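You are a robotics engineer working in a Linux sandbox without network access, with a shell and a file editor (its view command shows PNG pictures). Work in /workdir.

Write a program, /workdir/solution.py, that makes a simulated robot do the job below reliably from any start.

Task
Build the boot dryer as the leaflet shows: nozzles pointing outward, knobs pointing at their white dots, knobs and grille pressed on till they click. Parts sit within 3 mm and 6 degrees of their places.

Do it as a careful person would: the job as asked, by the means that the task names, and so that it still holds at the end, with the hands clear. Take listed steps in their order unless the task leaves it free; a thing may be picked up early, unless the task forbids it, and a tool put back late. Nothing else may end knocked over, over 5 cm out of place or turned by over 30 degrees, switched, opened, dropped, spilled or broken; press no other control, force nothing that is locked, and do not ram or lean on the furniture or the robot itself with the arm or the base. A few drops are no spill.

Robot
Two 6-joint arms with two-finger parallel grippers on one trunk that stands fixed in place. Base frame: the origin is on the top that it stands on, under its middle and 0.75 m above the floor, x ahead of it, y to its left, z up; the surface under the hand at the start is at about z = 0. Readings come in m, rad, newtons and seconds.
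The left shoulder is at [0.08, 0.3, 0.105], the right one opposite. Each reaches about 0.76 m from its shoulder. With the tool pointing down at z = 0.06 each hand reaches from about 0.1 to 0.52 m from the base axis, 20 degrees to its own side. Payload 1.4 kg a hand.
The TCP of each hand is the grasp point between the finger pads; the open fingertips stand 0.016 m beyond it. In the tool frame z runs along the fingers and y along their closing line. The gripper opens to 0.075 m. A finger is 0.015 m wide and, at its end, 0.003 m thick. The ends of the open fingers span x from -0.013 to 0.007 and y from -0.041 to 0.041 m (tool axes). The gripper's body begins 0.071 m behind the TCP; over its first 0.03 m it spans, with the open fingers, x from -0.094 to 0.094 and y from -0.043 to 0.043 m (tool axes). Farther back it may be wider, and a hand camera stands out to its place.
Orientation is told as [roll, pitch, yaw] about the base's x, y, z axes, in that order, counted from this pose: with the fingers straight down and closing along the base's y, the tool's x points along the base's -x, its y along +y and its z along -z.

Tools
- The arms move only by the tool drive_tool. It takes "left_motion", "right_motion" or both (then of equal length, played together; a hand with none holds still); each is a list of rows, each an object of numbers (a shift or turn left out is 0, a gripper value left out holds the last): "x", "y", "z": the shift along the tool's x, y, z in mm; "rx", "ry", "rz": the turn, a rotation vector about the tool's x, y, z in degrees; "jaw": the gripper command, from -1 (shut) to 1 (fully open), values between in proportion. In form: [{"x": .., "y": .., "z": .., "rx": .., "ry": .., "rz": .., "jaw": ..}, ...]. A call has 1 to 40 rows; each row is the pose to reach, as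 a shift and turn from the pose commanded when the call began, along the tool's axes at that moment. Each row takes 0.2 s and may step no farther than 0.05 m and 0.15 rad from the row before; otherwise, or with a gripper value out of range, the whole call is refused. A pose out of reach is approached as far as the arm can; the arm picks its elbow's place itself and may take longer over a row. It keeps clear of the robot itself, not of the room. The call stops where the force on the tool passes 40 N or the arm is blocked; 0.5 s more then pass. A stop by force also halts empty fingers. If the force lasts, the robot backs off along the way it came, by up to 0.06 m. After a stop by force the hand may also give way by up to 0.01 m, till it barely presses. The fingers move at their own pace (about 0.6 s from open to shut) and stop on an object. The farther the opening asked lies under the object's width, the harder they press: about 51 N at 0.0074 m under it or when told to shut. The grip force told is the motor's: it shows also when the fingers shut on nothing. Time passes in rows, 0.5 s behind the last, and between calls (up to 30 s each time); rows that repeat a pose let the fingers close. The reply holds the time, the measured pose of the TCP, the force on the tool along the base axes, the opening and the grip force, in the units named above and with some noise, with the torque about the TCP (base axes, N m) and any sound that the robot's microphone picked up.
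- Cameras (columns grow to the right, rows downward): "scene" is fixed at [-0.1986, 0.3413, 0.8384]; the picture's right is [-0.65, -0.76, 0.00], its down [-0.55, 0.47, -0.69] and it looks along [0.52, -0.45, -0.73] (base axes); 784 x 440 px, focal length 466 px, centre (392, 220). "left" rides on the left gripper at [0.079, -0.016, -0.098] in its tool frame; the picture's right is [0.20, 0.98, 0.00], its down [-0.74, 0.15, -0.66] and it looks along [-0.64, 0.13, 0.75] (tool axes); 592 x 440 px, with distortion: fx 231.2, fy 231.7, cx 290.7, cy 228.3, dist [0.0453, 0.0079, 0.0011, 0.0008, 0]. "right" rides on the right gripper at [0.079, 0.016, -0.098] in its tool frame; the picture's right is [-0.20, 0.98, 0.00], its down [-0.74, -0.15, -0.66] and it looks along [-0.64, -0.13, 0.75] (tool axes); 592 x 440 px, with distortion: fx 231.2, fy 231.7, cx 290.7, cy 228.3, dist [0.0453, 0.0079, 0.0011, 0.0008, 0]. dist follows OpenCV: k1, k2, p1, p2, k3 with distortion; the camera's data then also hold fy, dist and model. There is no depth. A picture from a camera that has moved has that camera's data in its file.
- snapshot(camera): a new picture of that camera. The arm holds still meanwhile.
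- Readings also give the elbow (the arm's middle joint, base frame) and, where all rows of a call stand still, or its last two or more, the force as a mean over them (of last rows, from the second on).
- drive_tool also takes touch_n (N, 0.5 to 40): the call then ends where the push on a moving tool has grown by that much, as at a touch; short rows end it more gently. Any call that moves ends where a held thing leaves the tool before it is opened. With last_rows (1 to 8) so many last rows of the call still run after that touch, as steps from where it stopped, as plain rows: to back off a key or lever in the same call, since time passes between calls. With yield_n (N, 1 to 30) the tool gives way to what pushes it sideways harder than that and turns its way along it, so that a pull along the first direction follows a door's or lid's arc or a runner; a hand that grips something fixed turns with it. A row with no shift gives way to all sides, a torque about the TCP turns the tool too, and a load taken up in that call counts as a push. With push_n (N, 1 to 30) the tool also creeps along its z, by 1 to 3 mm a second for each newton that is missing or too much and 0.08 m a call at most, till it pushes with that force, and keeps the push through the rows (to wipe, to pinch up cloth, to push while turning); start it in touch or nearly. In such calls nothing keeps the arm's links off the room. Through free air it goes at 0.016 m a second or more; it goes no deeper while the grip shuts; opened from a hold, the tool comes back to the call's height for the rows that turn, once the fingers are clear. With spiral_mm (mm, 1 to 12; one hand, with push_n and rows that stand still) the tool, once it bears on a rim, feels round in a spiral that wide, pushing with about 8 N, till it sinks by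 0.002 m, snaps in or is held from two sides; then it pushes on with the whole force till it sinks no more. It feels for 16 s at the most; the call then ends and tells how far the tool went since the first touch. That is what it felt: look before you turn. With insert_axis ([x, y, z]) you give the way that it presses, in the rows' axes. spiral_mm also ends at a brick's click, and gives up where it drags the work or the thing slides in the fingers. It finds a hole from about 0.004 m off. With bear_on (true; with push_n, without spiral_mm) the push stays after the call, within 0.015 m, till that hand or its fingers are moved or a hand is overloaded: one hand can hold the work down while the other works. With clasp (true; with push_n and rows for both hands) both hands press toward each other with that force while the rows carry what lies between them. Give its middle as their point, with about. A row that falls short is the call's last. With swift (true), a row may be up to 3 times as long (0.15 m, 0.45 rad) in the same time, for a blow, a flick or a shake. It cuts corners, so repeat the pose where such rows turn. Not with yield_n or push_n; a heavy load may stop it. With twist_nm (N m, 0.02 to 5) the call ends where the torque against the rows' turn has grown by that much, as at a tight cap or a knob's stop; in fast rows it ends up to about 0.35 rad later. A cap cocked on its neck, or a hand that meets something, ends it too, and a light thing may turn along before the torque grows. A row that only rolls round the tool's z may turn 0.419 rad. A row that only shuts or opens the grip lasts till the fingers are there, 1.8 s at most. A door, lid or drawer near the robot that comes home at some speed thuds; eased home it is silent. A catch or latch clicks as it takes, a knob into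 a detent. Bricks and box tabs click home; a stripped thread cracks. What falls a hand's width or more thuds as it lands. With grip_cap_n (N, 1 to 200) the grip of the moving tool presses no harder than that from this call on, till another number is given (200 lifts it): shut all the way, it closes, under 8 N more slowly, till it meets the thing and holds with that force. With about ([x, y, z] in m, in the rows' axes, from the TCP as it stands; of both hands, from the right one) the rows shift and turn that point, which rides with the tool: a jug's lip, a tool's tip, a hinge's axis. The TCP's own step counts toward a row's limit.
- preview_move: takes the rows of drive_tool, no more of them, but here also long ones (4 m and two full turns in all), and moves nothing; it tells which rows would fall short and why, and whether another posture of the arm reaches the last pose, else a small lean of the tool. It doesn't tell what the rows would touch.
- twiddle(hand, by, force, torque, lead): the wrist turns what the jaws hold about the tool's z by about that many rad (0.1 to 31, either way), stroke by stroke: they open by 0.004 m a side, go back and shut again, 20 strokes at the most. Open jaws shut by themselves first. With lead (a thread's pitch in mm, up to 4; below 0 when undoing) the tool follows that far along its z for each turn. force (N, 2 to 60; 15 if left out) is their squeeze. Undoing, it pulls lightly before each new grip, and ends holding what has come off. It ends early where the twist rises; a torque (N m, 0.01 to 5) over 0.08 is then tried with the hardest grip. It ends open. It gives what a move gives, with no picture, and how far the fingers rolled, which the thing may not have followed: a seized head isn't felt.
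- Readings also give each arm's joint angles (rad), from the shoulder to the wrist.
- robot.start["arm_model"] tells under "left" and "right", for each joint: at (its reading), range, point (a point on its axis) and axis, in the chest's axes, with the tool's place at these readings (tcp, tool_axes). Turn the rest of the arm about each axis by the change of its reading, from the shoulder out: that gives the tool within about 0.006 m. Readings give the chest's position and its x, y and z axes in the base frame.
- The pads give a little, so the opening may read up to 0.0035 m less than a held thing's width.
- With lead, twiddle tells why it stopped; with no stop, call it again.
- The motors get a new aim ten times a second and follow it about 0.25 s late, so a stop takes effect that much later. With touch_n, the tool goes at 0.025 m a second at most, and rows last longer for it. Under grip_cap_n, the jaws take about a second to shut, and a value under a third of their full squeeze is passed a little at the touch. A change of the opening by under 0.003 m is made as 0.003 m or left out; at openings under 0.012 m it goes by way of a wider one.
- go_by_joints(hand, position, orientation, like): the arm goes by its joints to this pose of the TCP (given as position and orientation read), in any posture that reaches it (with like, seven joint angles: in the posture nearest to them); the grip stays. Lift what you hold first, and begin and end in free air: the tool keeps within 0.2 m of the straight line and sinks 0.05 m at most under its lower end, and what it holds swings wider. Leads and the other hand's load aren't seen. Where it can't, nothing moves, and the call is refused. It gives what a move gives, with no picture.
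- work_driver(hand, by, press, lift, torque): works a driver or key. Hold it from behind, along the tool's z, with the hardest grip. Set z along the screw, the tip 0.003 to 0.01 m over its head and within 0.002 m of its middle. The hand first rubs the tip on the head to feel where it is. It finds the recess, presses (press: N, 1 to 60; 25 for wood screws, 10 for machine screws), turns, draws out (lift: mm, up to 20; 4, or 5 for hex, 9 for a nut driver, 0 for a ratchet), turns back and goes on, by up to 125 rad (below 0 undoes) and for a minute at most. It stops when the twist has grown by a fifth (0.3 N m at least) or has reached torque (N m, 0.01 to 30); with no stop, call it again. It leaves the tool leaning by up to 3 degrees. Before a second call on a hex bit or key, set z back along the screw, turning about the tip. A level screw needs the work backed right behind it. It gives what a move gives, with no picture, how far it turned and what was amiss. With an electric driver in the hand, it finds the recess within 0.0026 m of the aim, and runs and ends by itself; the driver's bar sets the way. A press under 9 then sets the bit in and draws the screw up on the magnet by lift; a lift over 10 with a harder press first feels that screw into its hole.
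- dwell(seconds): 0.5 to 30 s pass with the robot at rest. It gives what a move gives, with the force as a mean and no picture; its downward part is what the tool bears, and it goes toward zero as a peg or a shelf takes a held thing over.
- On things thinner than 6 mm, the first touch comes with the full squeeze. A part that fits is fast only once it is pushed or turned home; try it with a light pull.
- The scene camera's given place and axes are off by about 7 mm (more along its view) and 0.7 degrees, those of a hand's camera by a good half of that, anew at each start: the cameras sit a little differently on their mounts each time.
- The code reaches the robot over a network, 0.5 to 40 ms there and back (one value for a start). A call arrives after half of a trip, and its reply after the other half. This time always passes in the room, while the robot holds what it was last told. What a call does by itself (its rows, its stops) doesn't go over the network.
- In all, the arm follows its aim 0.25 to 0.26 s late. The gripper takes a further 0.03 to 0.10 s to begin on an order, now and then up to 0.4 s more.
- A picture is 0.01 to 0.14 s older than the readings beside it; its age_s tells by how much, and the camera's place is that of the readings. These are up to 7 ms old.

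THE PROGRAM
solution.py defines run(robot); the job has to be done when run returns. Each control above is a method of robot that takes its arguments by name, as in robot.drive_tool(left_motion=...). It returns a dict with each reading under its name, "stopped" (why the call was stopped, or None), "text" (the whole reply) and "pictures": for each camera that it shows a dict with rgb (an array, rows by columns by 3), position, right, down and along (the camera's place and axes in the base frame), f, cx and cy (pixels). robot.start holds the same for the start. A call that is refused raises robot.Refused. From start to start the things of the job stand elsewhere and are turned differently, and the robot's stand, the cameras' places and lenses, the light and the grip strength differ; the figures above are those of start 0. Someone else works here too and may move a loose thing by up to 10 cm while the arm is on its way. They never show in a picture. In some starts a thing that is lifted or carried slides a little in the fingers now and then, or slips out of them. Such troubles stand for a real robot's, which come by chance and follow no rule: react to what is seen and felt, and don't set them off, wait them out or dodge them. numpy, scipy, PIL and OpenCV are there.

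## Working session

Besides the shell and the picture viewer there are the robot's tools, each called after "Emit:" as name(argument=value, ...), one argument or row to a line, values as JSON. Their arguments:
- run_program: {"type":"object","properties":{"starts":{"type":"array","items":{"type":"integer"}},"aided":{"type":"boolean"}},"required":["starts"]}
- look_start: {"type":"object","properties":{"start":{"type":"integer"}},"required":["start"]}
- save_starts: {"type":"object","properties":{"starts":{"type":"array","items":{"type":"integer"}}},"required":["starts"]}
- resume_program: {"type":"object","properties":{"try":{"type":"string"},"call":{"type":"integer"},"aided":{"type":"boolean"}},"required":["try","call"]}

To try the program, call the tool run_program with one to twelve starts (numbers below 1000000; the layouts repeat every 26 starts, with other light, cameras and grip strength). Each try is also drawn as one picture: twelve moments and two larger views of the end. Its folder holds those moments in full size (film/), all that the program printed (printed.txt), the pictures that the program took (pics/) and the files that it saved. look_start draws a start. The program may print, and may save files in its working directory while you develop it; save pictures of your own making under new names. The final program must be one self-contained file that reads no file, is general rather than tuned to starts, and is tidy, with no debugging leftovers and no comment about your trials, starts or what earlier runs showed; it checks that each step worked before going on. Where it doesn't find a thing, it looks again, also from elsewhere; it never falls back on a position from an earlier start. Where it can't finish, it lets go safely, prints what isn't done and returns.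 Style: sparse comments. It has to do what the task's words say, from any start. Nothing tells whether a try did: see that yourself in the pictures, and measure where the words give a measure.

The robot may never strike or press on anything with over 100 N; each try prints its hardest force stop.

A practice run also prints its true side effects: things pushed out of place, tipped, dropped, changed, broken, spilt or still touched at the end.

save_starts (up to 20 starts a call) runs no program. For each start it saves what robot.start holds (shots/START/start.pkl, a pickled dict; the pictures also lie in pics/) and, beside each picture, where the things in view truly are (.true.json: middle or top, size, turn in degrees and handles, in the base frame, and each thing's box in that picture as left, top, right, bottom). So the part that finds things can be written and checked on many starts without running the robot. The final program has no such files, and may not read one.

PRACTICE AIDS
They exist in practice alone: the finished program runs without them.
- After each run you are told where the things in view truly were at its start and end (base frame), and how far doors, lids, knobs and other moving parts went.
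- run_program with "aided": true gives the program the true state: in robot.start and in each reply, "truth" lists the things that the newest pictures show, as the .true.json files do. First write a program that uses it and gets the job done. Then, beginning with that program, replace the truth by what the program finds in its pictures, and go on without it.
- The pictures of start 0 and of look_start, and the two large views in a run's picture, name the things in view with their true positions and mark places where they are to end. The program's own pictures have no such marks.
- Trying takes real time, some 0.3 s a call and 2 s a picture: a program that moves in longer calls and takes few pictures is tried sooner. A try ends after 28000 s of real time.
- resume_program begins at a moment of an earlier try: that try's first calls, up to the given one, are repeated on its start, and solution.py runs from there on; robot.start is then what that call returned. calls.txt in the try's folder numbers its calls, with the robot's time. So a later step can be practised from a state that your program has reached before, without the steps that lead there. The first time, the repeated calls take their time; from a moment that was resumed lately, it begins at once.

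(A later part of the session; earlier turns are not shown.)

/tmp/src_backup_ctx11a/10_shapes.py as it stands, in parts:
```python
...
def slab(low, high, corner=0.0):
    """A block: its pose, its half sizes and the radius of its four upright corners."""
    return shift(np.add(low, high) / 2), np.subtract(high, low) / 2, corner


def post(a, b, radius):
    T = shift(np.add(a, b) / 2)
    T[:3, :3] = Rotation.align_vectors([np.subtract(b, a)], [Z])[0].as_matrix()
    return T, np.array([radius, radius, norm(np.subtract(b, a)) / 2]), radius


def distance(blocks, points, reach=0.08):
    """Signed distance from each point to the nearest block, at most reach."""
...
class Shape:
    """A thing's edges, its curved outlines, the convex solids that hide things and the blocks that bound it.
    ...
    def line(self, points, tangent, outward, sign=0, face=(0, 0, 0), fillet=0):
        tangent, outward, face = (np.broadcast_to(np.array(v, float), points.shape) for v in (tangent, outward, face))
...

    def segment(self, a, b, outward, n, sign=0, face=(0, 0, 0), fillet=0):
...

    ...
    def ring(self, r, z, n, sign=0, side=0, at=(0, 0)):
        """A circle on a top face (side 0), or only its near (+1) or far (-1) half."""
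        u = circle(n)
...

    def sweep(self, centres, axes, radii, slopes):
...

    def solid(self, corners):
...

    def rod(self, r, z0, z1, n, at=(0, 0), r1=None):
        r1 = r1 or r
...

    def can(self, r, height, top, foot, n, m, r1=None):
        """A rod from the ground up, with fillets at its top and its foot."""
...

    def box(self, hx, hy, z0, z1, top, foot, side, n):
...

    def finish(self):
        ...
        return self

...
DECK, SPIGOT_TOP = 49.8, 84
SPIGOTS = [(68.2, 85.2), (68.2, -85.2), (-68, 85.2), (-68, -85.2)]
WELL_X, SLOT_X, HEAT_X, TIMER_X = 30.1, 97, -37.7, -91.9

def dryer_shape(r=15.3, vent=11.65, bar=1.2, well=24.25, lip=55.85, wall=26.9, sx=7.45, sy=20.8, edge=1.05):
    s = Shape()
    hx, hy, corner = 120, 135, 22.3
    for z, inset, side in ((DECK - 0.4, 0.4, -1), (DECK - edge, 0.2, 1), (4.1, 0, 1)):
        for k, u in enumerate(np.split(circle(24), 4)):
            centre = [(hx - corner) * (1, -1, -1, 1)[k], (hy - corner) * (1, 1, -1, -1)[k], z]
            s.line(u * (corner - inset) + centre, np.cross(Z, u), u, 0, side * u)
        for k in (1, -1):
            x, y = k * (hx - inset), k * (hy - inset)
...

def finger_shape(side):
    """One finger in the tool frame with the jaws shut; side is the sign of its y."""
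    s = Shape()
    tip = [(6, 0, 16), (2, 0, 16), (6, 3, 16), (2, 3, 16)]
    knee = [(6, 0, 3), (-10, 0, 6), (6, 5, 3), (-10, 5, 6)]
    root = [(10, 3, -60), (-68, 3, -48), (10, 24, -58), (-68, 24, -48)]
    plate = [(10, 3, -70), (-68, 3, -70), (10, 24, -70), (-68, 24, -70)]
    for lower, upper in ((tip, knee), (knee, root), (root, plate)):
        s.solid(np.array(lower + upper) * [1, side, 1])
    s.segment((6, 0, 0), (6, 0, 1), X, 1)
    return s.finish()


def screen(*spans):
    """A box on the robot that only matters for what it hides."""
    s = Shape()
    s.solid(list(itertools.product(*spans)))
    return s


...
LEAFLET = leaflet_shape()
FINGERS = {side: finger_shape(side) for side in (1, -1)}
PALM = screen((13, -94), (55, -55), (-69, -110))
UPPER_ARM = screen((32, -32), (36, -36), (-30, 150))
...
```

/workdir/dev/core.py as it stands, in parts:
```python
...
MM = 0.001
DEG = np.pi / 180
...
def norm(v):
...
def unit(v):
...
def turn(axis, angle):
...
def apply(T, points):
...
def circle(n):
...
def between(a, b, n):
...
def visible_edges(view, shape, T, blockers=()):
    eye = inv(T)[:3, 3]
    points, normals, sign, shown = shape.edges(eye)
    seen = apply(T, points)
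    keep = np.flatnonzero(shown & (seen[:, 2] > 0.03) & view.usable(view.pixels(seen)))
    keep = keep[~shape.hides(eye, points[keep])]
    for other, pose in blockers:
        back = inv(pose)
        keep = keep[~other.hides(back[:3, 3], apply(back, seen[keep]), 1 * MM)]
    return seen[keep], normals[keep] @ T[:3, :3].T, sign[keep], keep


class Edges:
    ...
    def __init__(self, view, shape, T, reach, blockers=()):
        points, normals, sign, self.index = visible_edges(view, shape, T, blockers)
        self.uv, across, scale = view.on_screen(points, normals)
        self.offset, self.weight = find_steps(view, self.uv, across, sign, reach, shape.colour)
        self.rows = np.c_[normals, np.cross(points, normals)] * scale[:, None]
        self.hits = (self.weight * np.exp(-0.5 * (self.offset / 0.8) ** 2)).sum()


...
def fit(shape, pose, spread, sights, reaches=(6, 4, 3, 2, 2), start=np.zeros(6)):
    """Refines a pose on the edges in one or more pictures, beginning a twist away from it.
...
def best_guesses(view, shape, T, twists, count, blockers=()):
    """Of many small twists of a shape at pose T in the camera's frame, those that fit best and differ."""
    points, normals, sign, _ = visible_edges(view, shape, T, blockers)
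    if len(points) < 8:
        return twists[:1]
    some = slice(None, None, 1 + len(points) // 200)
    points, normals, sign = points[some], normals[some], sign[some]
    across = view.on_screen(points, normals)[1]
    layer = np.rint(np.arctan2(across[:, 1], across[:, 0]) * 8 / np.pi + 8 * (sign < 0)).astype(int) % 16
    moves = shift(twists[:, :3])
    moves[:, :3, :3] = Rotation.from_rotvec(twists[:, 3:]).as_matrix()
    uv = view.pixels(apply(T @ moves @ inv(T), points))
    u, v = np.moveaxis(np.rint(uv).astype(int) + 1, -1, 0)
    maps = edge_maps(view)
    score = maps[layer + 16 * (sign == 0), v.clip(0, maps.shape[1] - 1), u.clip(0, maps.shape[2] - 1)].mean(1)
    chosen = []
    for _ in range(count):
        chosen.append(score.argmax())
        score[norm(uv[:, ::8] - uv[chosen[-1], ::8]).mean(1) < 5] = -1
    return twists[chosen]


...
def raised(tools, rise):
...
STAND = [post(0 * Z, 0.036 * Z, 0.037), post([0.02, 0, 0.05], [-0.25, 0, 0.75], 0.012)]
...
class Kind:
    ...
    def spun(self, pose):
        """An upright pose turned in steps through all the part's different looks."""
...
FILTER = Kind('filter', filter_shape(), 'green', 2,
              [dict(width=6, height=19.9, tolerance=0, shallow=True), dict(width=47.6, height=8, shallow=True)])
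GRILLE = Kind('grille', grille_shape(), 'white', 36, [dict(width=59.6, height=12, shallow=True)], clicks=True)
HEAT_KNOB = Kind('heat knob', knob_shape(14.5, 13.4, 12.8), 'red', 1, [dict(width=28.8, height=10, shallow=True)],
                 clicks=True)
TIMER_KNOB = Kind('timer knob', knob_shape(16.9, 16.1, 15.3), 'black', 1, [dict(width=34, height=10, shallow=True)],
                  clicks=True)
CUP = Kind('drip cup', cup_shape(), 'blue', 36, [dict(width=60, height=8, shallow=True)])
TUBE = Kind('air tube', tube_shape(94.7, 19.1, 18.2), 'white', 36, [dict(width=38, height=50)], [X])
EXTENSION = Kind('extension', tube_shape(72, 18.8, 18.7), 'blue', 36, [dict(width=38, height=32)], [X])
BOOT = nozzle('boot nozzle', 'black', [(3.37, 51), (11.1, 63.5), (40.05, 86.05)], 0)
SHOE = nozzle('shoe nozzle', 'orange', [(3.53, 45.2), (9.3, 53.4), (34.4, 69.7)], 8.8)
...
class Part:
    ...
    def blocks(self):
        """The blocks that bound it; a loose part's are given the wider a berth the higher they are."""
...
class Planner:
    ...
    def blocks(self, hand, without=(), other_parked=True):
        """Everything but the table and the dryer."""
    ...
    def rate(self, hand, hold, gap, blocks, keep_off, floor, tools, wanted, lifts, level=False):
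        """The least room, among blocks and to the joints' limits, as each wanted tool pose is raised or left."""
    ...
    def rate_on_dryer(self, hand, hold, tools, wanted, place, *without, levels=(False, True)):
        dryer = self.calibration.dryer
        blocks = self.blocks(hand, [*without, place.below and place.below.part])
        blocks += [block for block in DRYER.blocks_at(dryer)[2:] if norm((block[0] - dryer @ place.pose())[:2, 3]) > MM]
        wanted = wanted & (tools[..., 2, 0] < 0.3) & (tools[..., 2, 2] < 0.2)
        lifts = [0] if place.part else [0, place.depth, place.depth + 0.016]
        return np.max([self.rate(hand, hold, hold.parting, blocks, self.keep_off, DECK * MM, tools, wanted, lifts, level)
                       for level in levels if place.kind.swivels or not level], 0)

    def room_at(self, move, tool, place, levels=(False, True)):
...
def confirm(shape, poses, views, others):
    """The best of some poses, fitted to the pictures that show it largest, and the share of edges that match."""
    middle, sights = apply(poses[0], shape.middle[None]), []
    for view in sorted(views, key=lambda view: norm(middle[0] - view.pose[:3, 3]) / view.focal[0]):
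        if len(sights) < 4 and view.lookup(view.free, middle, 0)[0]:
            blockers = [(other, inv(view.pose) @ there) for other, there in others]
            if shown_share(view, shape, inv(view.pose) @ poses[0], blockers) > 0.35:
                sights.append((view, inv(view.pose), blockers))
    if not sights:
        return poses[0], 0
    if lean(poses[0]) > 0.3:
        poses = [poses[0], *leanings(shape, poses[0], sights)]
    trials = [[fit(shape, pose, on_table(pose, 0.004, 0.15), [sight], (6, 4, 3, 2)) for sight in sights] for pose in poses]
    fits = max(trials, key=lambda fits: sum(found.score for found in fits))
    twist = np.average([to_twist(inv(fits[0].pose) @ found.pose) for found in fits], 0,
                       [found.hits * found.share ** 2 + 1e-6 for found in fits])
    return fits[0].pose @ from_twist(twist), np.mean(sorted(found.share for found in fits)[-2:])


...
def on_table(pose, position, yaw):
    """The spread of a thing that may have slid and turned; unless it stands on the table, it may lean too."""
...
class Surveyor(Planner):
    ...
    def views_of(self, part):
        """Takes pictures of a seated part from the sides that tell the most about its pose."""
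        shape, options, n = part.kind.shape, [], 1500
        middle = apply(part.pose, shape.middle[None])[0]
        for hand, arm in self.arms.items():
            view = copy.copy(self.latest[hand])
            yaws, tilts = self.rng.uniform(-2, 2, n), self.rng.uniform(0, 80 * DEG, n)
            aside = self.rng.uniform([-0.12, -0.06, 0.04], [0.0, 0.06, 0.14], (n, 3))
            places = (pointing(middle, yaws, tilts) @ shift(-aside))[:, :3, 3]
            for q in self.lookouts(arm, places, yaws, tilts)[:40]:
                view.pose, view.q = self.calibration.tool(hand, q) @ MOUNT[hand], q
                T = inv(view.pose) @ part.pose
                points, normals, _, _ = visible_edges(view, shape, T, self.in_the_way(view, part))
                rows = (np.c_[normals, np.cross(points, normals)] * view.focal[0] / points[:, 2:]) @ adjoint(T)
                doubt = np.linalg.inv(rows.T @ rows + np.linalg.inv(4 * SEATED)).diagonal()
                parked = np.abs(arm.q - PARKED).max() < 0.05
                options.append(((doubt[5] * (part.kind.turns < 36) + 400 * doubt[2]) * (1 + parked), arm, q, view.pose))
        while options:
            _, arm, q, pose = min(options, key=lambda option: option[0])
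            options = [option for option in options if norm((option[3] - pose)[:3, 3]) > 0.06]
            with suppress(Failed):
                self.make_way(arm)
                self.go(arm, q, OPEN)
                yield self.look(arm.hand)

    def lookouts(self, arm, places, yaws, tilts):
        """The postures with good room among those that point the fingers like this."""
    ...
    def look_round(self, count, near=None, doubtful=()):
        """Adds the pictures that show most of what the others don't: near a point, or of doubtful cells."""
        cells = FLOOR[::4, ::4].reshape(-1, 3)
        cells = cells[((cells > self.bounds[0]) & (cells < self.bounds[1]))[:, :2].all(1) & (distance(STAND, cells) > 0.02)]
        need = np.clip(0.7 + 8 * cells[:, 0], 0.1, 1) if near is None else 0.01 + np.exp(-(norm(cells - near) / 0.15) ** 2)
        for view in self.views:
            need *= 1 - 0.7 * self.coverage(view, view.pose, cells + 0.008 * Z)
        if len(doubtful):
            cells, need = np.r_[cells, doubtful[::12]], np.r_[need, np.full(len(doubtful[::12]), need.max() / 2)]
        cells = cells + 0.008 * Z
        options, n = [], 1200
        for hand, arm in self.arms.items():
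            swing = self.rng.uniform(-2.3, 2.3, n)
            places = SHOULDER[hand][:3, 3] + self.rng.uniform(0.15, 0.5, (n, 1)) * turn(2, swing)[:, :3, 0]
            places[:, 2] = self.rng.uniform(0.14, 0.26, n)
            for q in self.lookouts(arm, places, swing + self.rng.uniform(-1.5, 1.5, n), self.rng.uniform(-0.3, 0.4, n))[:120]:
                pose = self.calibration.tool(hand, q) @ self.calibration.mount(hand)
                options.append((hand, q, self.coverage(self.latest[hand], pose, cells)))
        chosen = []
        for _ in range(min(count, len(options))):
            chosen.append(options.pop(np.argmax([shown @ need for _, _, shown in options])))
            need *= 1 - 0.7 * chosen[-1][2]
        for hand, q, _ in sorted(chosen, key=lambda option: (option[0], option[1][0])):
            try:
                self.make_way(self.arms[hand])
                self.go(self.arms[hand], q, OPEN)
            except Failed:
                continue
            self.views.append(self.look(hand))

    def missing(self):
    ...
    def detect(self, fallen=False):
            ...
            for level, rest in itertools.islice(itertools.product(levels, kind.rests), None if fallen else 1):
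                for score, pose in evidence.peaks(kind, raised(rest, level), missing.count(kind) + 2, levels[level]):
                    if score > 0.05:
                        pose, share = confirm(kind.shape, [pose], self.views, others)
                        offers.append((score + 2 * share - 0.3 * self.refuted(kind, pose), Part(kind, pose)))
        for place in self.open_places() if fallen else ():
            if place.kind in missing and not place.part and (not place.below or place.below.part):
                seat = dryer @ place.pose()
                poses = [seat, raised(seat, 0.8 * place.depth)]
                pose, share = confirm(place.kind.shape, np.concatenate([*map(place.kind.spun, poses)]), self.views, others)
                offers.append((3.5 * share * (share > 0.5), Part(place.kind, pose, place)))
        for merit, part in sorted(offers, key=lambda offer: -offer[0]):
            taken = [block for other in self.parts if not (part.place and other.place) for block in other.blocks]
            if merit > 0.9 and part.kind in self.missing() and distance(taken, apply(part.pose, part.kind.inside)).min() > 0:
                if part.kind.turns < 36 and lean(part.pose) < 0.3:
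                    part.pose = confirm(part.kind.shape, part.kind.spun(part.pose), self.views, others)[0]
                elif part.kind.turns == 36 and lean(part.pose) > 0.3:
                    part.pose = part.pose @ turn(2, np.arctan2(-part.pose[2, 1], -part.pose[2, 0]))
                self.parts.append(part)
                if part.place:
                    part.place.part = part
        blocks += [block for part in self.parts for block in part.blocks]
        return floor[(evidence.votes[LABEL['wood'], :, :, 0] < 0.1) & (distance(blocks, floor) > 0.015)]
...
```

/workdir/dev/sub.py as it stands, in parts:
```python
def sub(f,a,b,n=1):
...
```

```bash
cd /workdir/dev && python3 - <<'EOF'
from sub import sub
sub('65','''        return np.max([self.rate(hand, hold, hold.parting, blocks, self.keep_off, DECK * MM, tools, wanted, lifts, level)
                       for level in levels if place.kind.swivels or not level], 0)
''','''        terms = hand, hold, hold.parting, blocks, self.keep_off, DECK * MM, tools, wanted, lifts
        return np.max([self.rate(*terms, level) for level in levels if place.kind.swivels or not level], 0)
''')
sub('70','''    trials = [[fit(shape, pose, on_table(pose, 0.004, 0.15), [sight], (6, 4, 3, 2)) for sight in sights] for pose in poses]
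    fits = max(trials, key=lambda fits: sum(found.score for found in fits))
''','''    fits = max(([fit(shape, pose, on_table(pose, 0.004, 0.15), [sight], (6, 4, 3, 2)) for sight in sights]
                for pose in poses), key=lambda fits: sum(found.score for found in fits))
''')
sub('80','''        cells = cells[((cells > self.bounds[0]) & (cells < self.bounds[1]))[:, :2].all(1) & (distance(STAND, cells) > 0.02)]
        need = np.clip(0.7 + 8 * cells[:, 0], 0.1, 1) if near is None else 0.01 + np.exp(-(norm(cells - near) / 0.15) ** 2)
''','''        inside = ((cells > self.bounds[0]) & (cells < self.bounds[1]))[:, :2].all(1)
        cells = cells[inside & (distance(STAND, cells) > 0.02)]
        if near is None:
            need = np.clip(0.7 + 8 * cells[:, 0], 0.1, 1)
        else:
            need = 0.01 + np.exp(-(norm(cells - near) / 0.15) ** 2)
''')
sub('80','''            for q in self.lookouts(arm, places, swing + self.rng.uniform(-1.5, 1.5, n), self.rng.uniform(-0.3, 0.4, n))[:120]:
''','''            yaws, tilts = swing + self.rng.uniform(-1.5, 1.5, n), self.rng.uniform(-0.3, 0.4, n)
            for q in self.lookouts(arm, places, yaws, tilts)[:120]:
''')
sub('80','''                poses = [seat, raised(seat, 0.8 * place.depth)]
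                pose, share = confirm(place.kind.shape, np.concatenate([*map(place.kind.spun, poses)]), self.views, others)
''','''                poses = np.r_[place.kind.spun(seat), place.kind.spun(raised(seat, 0.8 * place.depth))]
                pose, share = confirm(place.kind.shape, poses, self.views, others)
''')
sub('80','''        for merit, part in sorted(offers, key=lambda offer: -offer[0]):
            taken = [block for other in self.parts if not (part.place and other.place) for block in other.blocks]
            if merit > 0.9 and part.kind in self.missing() and distance(taken, apply(part.pose, part.kind.inside)).min() > 0:
''','''        for score, part in sorted(offers, key=lambda offer: -offer[0]):
            taken = [block for other in self.parts if not (part.place and other.place) for block in other.blocks]
            apart = distance(taken, apply(part.pose, part.kind.inside)).min() > 0
            if score > 0.9 and apart and part.kind in self.missing():
''')
# shapes
s=open('/workdir/src/10_shapes.py').read()
a=s.index('def dryer_shape'); b=s.index('def finger_shape')
new='''def dryer_shape():
    s = Shape()
    hx, hy, corner = 120, 135, 22.3
    for z, inset, side in ((DECK - 0.4, 0.4, -1), (DECK - 1.05, 0.2, 1), (4.1, 0, 1)):
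        for k, u in enumerate(np.split(circle(24), 4)):
            centre = [(hx - corner) * (1, -1, -1, 1)[k], (hy - corner) * (1, 1, -1, -1)[k], z]
            s.line(u * (corner - inset) + centre, np.cross(Z, u), u, 0, side * u)
        for k in (1, -1):
            x, y = k * (hx - inset), k * (hy - inset)
            s.segment((x, corner - hy, z), (x, hy - corner, z), k * X, 30, 0, side * k * X)
            s.segment((corner - hx, y, z), (hx - corner, y, z), k * Y, 26, 0, side * k * Y)
    rim = circle(16) * corner + np.sign(circle(16)) * [hx - corner, hy - corner, 0]
    s.solid(np.r_[rim + 4.1 * Z, rim + (DECK - 0.4) * Z])
    s.blocks.append(slab(np.array([-hx, -hy, 0]) * MM, np.array([hx, hy, DECK]) * MM, corner * MM))
    s.blocks.append(post(WELL_X * MM * X, np.array([WELL_X, 0, 56]) * MM, 27 * MM))
    spigot, vent, bar = 15.3, 11.65, 1.2
    for x, y in SPIGOTS:
        s.rod(spigot, DECK, SPIGOT_TOP - 1.5, 8, (x, y))
        s.ring(spigot, DECK, 24, side=1, at=(x, y))
        s.ring(vent, SPIGOT_TOP, 24, 1, at=(x, y))
        for a, b in itertools.product((X, -X), (Y, -Y)):
            for out, along in ((a, b), (b, a)):
                start = np.array([x, y, SPIGOT_TOP]) + bar * out
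                s.segment(start + 3 * along, start + 10 * along, out, 2, -1, Z)
    well, wall, lip = 24.25, 26.9, 55.85
    s.ring(well, lip, 48, 1, at=(WELL_X, 0))
    s.ring(wall, DECK, 40, side=1, at=(WELL_X, 0))
    for k in (1, -1):
        x, y = SLOT_X + k * 7.45, k * 20.8
        s.segment((x, -18, DECK), (x, 18, DECK), k * X, 10, 1, Z)
        s.segment((SLOT_X - 5, y, DECK), (SLOT_X + 5, y, DECK), k * Y, 4, 1, Z)
    dot, shaft = 3.04, 2.6
    for x in (HEAT_X, TIMER_X):
        s.ring(dot, DECK, 16, -1, at=(x, 23))
        s.ring(shaft, 57, 8, -1, at=(x, 0))
    return s.finish()


def tube_shape(height, r, step):
    s = Shape()
    shoulder, spigot, vent = height - 19.85, 15.45, 11.55
    s.can(r, shoulder, 1.1, 0.1, int(height // 6), 40)
    s.ring(step, shoulder, 40, side=1)
    s.rod(spigot, shoulder, height - 1.5, 5)
    s.rim(spigot, height, 1, 32, 3.7)
    s.ring(vent, height, 24, 1)
    return s.finish()


def cup_shape():
    s = Shape()
    wall, inner, hub, hole = 12.9, 27.7, 20.16, 15.8
    s.can(30, wall, 0.1, 1.4, 4, 56)
    s.ring(inner, wall, 48, 1)
    s.ring(hub, 14, 40, -1)
    s.ring(hole, 14, 40, 1)
    s.solid(np.r_[circle(16) * hub, circle(16) * hub + 14 * Z])
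    return s.finish()


def grille_shape():
    s = Shape()
    height, slit = 21.6, 2.54
    s.can(29.87, height, 2.5, 0.4, 6, 56)
    for r in 24.15 - 5.51 * np.arange(3):
        s.ring(r, height, 24, 1)
        s.ring(r - slit, height, 24, -1)
    return s.finish()


def filter_shape():
    s = Shape()
    s.can(23.9, 12.4, 0.5, 2.8, 3, 48)
    s.ring(20.8, 12.2, 40, 1)
    s.box(16, 3, 12.2, 28, 1, 0.1, 1, 6)
    return s.finish()


def cedar_shape():
    s = Shape()
    s.box(20, 6.85, 0, 45, 2.7, 1, 0.1, 15)
    return s.finish()


def knob_shape(r, r1, end):
    """A tapered knob with a pointer line that runs out to end."""
    s = Shape()
    start, half, level = 1.6, 1.75, 18.2
    s.can(r, 18.5, 2.6, 0.2, 6, 32, r1)
    for k in (1, -1):
        s.segment((start + 1, k * half, level), (end - 1, k * half, level), k * Y, 8, -1, Z)
    s.segment((start, -0.5, level), (start, 0.5, level), -X, 1, -1, Z)
    return s.finish()


def nozzle_shape(spine, mouth):
    """A collar and a spout that follows a cubic Bezier curve; spine holds x and z of its last three points."""
    s = Shape()
    collar = 32
    s.rod(18.72, 0, collar, 8)
    s.rim(18.72, 0, -1, 40, 0.3)
    curve = BPoly(np.c_[np.insert([(0, collar), *spine], 1, 0, 1), [18.45, 17.2, 20.05, 11.27]][:, None], [0, 1])

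    def stations(t):
        value, speed = curve(t), curve(t, 1)
        return value[:, :3], unit(speed[:, :3]), value[:, 3], speed[:, 3] / norm(speed[:, :3])

    s.sweep(*stations(between(0, 1, 18)))
    centres, axes, radii, _ = stations(np.linspace(0, 1, 5))
    spokes = [circle(24) @ [np.cross(Y, axis), Y, axis] for axis in axes]
    rings = [centre + r * u for centre, r, u in zip(centres, radii, spokes)]
    for k in range(4):
        s.solid(np.r_[rings[k], rings[k + 1]])
        s.blocks.append(post(centres[k] * MM, centres[k + 1] * MM, radii[k:k + 2].mean() * MM))
    out, tangent = spokes[-1], np.cross(axes[-1], spokes[-1])
    s.line(rings[-1], tangent, out + axes[-1], fillet=0.1)
    if mouth:
        s.line(centres[-1] + mouth * out, tangent, out, 1, axes[-1])
    return s.finish()


def leaflet_shape():
    s = Shape()
    half, length, tip = 206, 295, 28 * DEG
    top = length * np.array([np.sin(tip), 0, np.cos(tip)])
    s.segment(-half * Y, half * Y, -top, 40)
    s.segment(top - half * Y, top + half * Y, top, 20)
    for k in (1, -1):
        s.segment(k * half * Y, top + k * half * Y, k * Y, 25)
    s.solid([a + k * half * Y for a in (0 * top, top, top * [1, 0, 0]) for k in (1, -1)])
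    T, size, corner = slab(np.array([0, -half, 0]) * MM, np.array([20, half, length]) * MM)
    s.blocks.append((turn(1, tip) @ T, size, corner))
    return s.finish()


'''
open('/workdir/src/10_shapes.py','w').write(s[:a]+new+s[b:])
sub('10','''def screen(*spans):''','''def cover(*spans):''')
sub('10','= screen(','= cover(',3)
sub('20','''    return seen[keep], normals[keep] @ T[:3, :3].T, sign[keep], keep
''','''    return seen[keep], normals[keep] @ T[:3, :3].T, sign[keep]
''')
sub('20','points, normals, sign, self.index = visible_edges','points, normals, sign = visible_edges')
sub('20','points, normals, sign, _ = visible_edges','points, normals, sign = visible_edges')
sub('80','points, normals, _, _ = visible_edges','points, normals, _ = visible_edges')
EOF
cd /workdir; grep -n "visible_edges" src/*.py; python3 build.py; awk 'length>120 {print FILENAME":"FNR": "$0}' src/*.py; cd dev; python3 - <<'EOF'
import sys; sys.path.insert(0,'/tmp')
import core as a, core_before_tidy as b, numpy as np
def flat(s):
    out=[np.ravel(x) for x in s.lines]+[np.ravel(x) for x in s.sweeps]+[np.ravel(c) for c,p in s.solids]+[np.r_[np.ravel(T),h,c] for T,h,c in s.blocks]
    return np.concatenate(out)
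for n in 'DRYER LEAFLET'.split(): print(n,np.abs(flat(getattr(a,n))-flat(getattr(b,n))).max())
for n in 'CEDAR FILTER GRILLE HEAT_KNOB TIMER_KNOB CUP TUBE EXTENSION BOOT SHOE'.split(): print(n,np.abs(flat(getattr(a,n).shape)-flat(getattr(b,n).shape)).max())
EOF
cat /workdir/solution.py; cat /workdir/dev/config.json
```

```text
src/20_vision.py:130:def visible_edges(view, shape, T, blockers=()):
src/20_vision.py:149:        points, normals, sign = visible_edges(view, shape, T, blockers)
src/20_vision.py:213:    points, normals, sign = visible_edges(view, shape, T, blockers)
src/70_finding.py:105:    return len(visible_edges(view, shape, T, blockers)[0]) / (1 + (~shape.hides(eye, points[shown])).sum())
src/80_survey.py:159:                points, normals, _ = visible_edges(view, shape, T, self.in_the_way(view, part))
2430 lines
DRYER 0.0
LEAFLET 0.0
CEDAR 0.0
FILTER 0.0
GRILLE 0.0
HEAT_KNOB 0.0
TIMER_KNOB 0.0
CUP 0.0
TUBE 0.0
EXTENSION 0.0
BOOT 0.0
SHOE 0.0
import sys; sys.path.insert(0,'/workdir/dev')
from debug import main
def run(robot): main(robot)
{}
```

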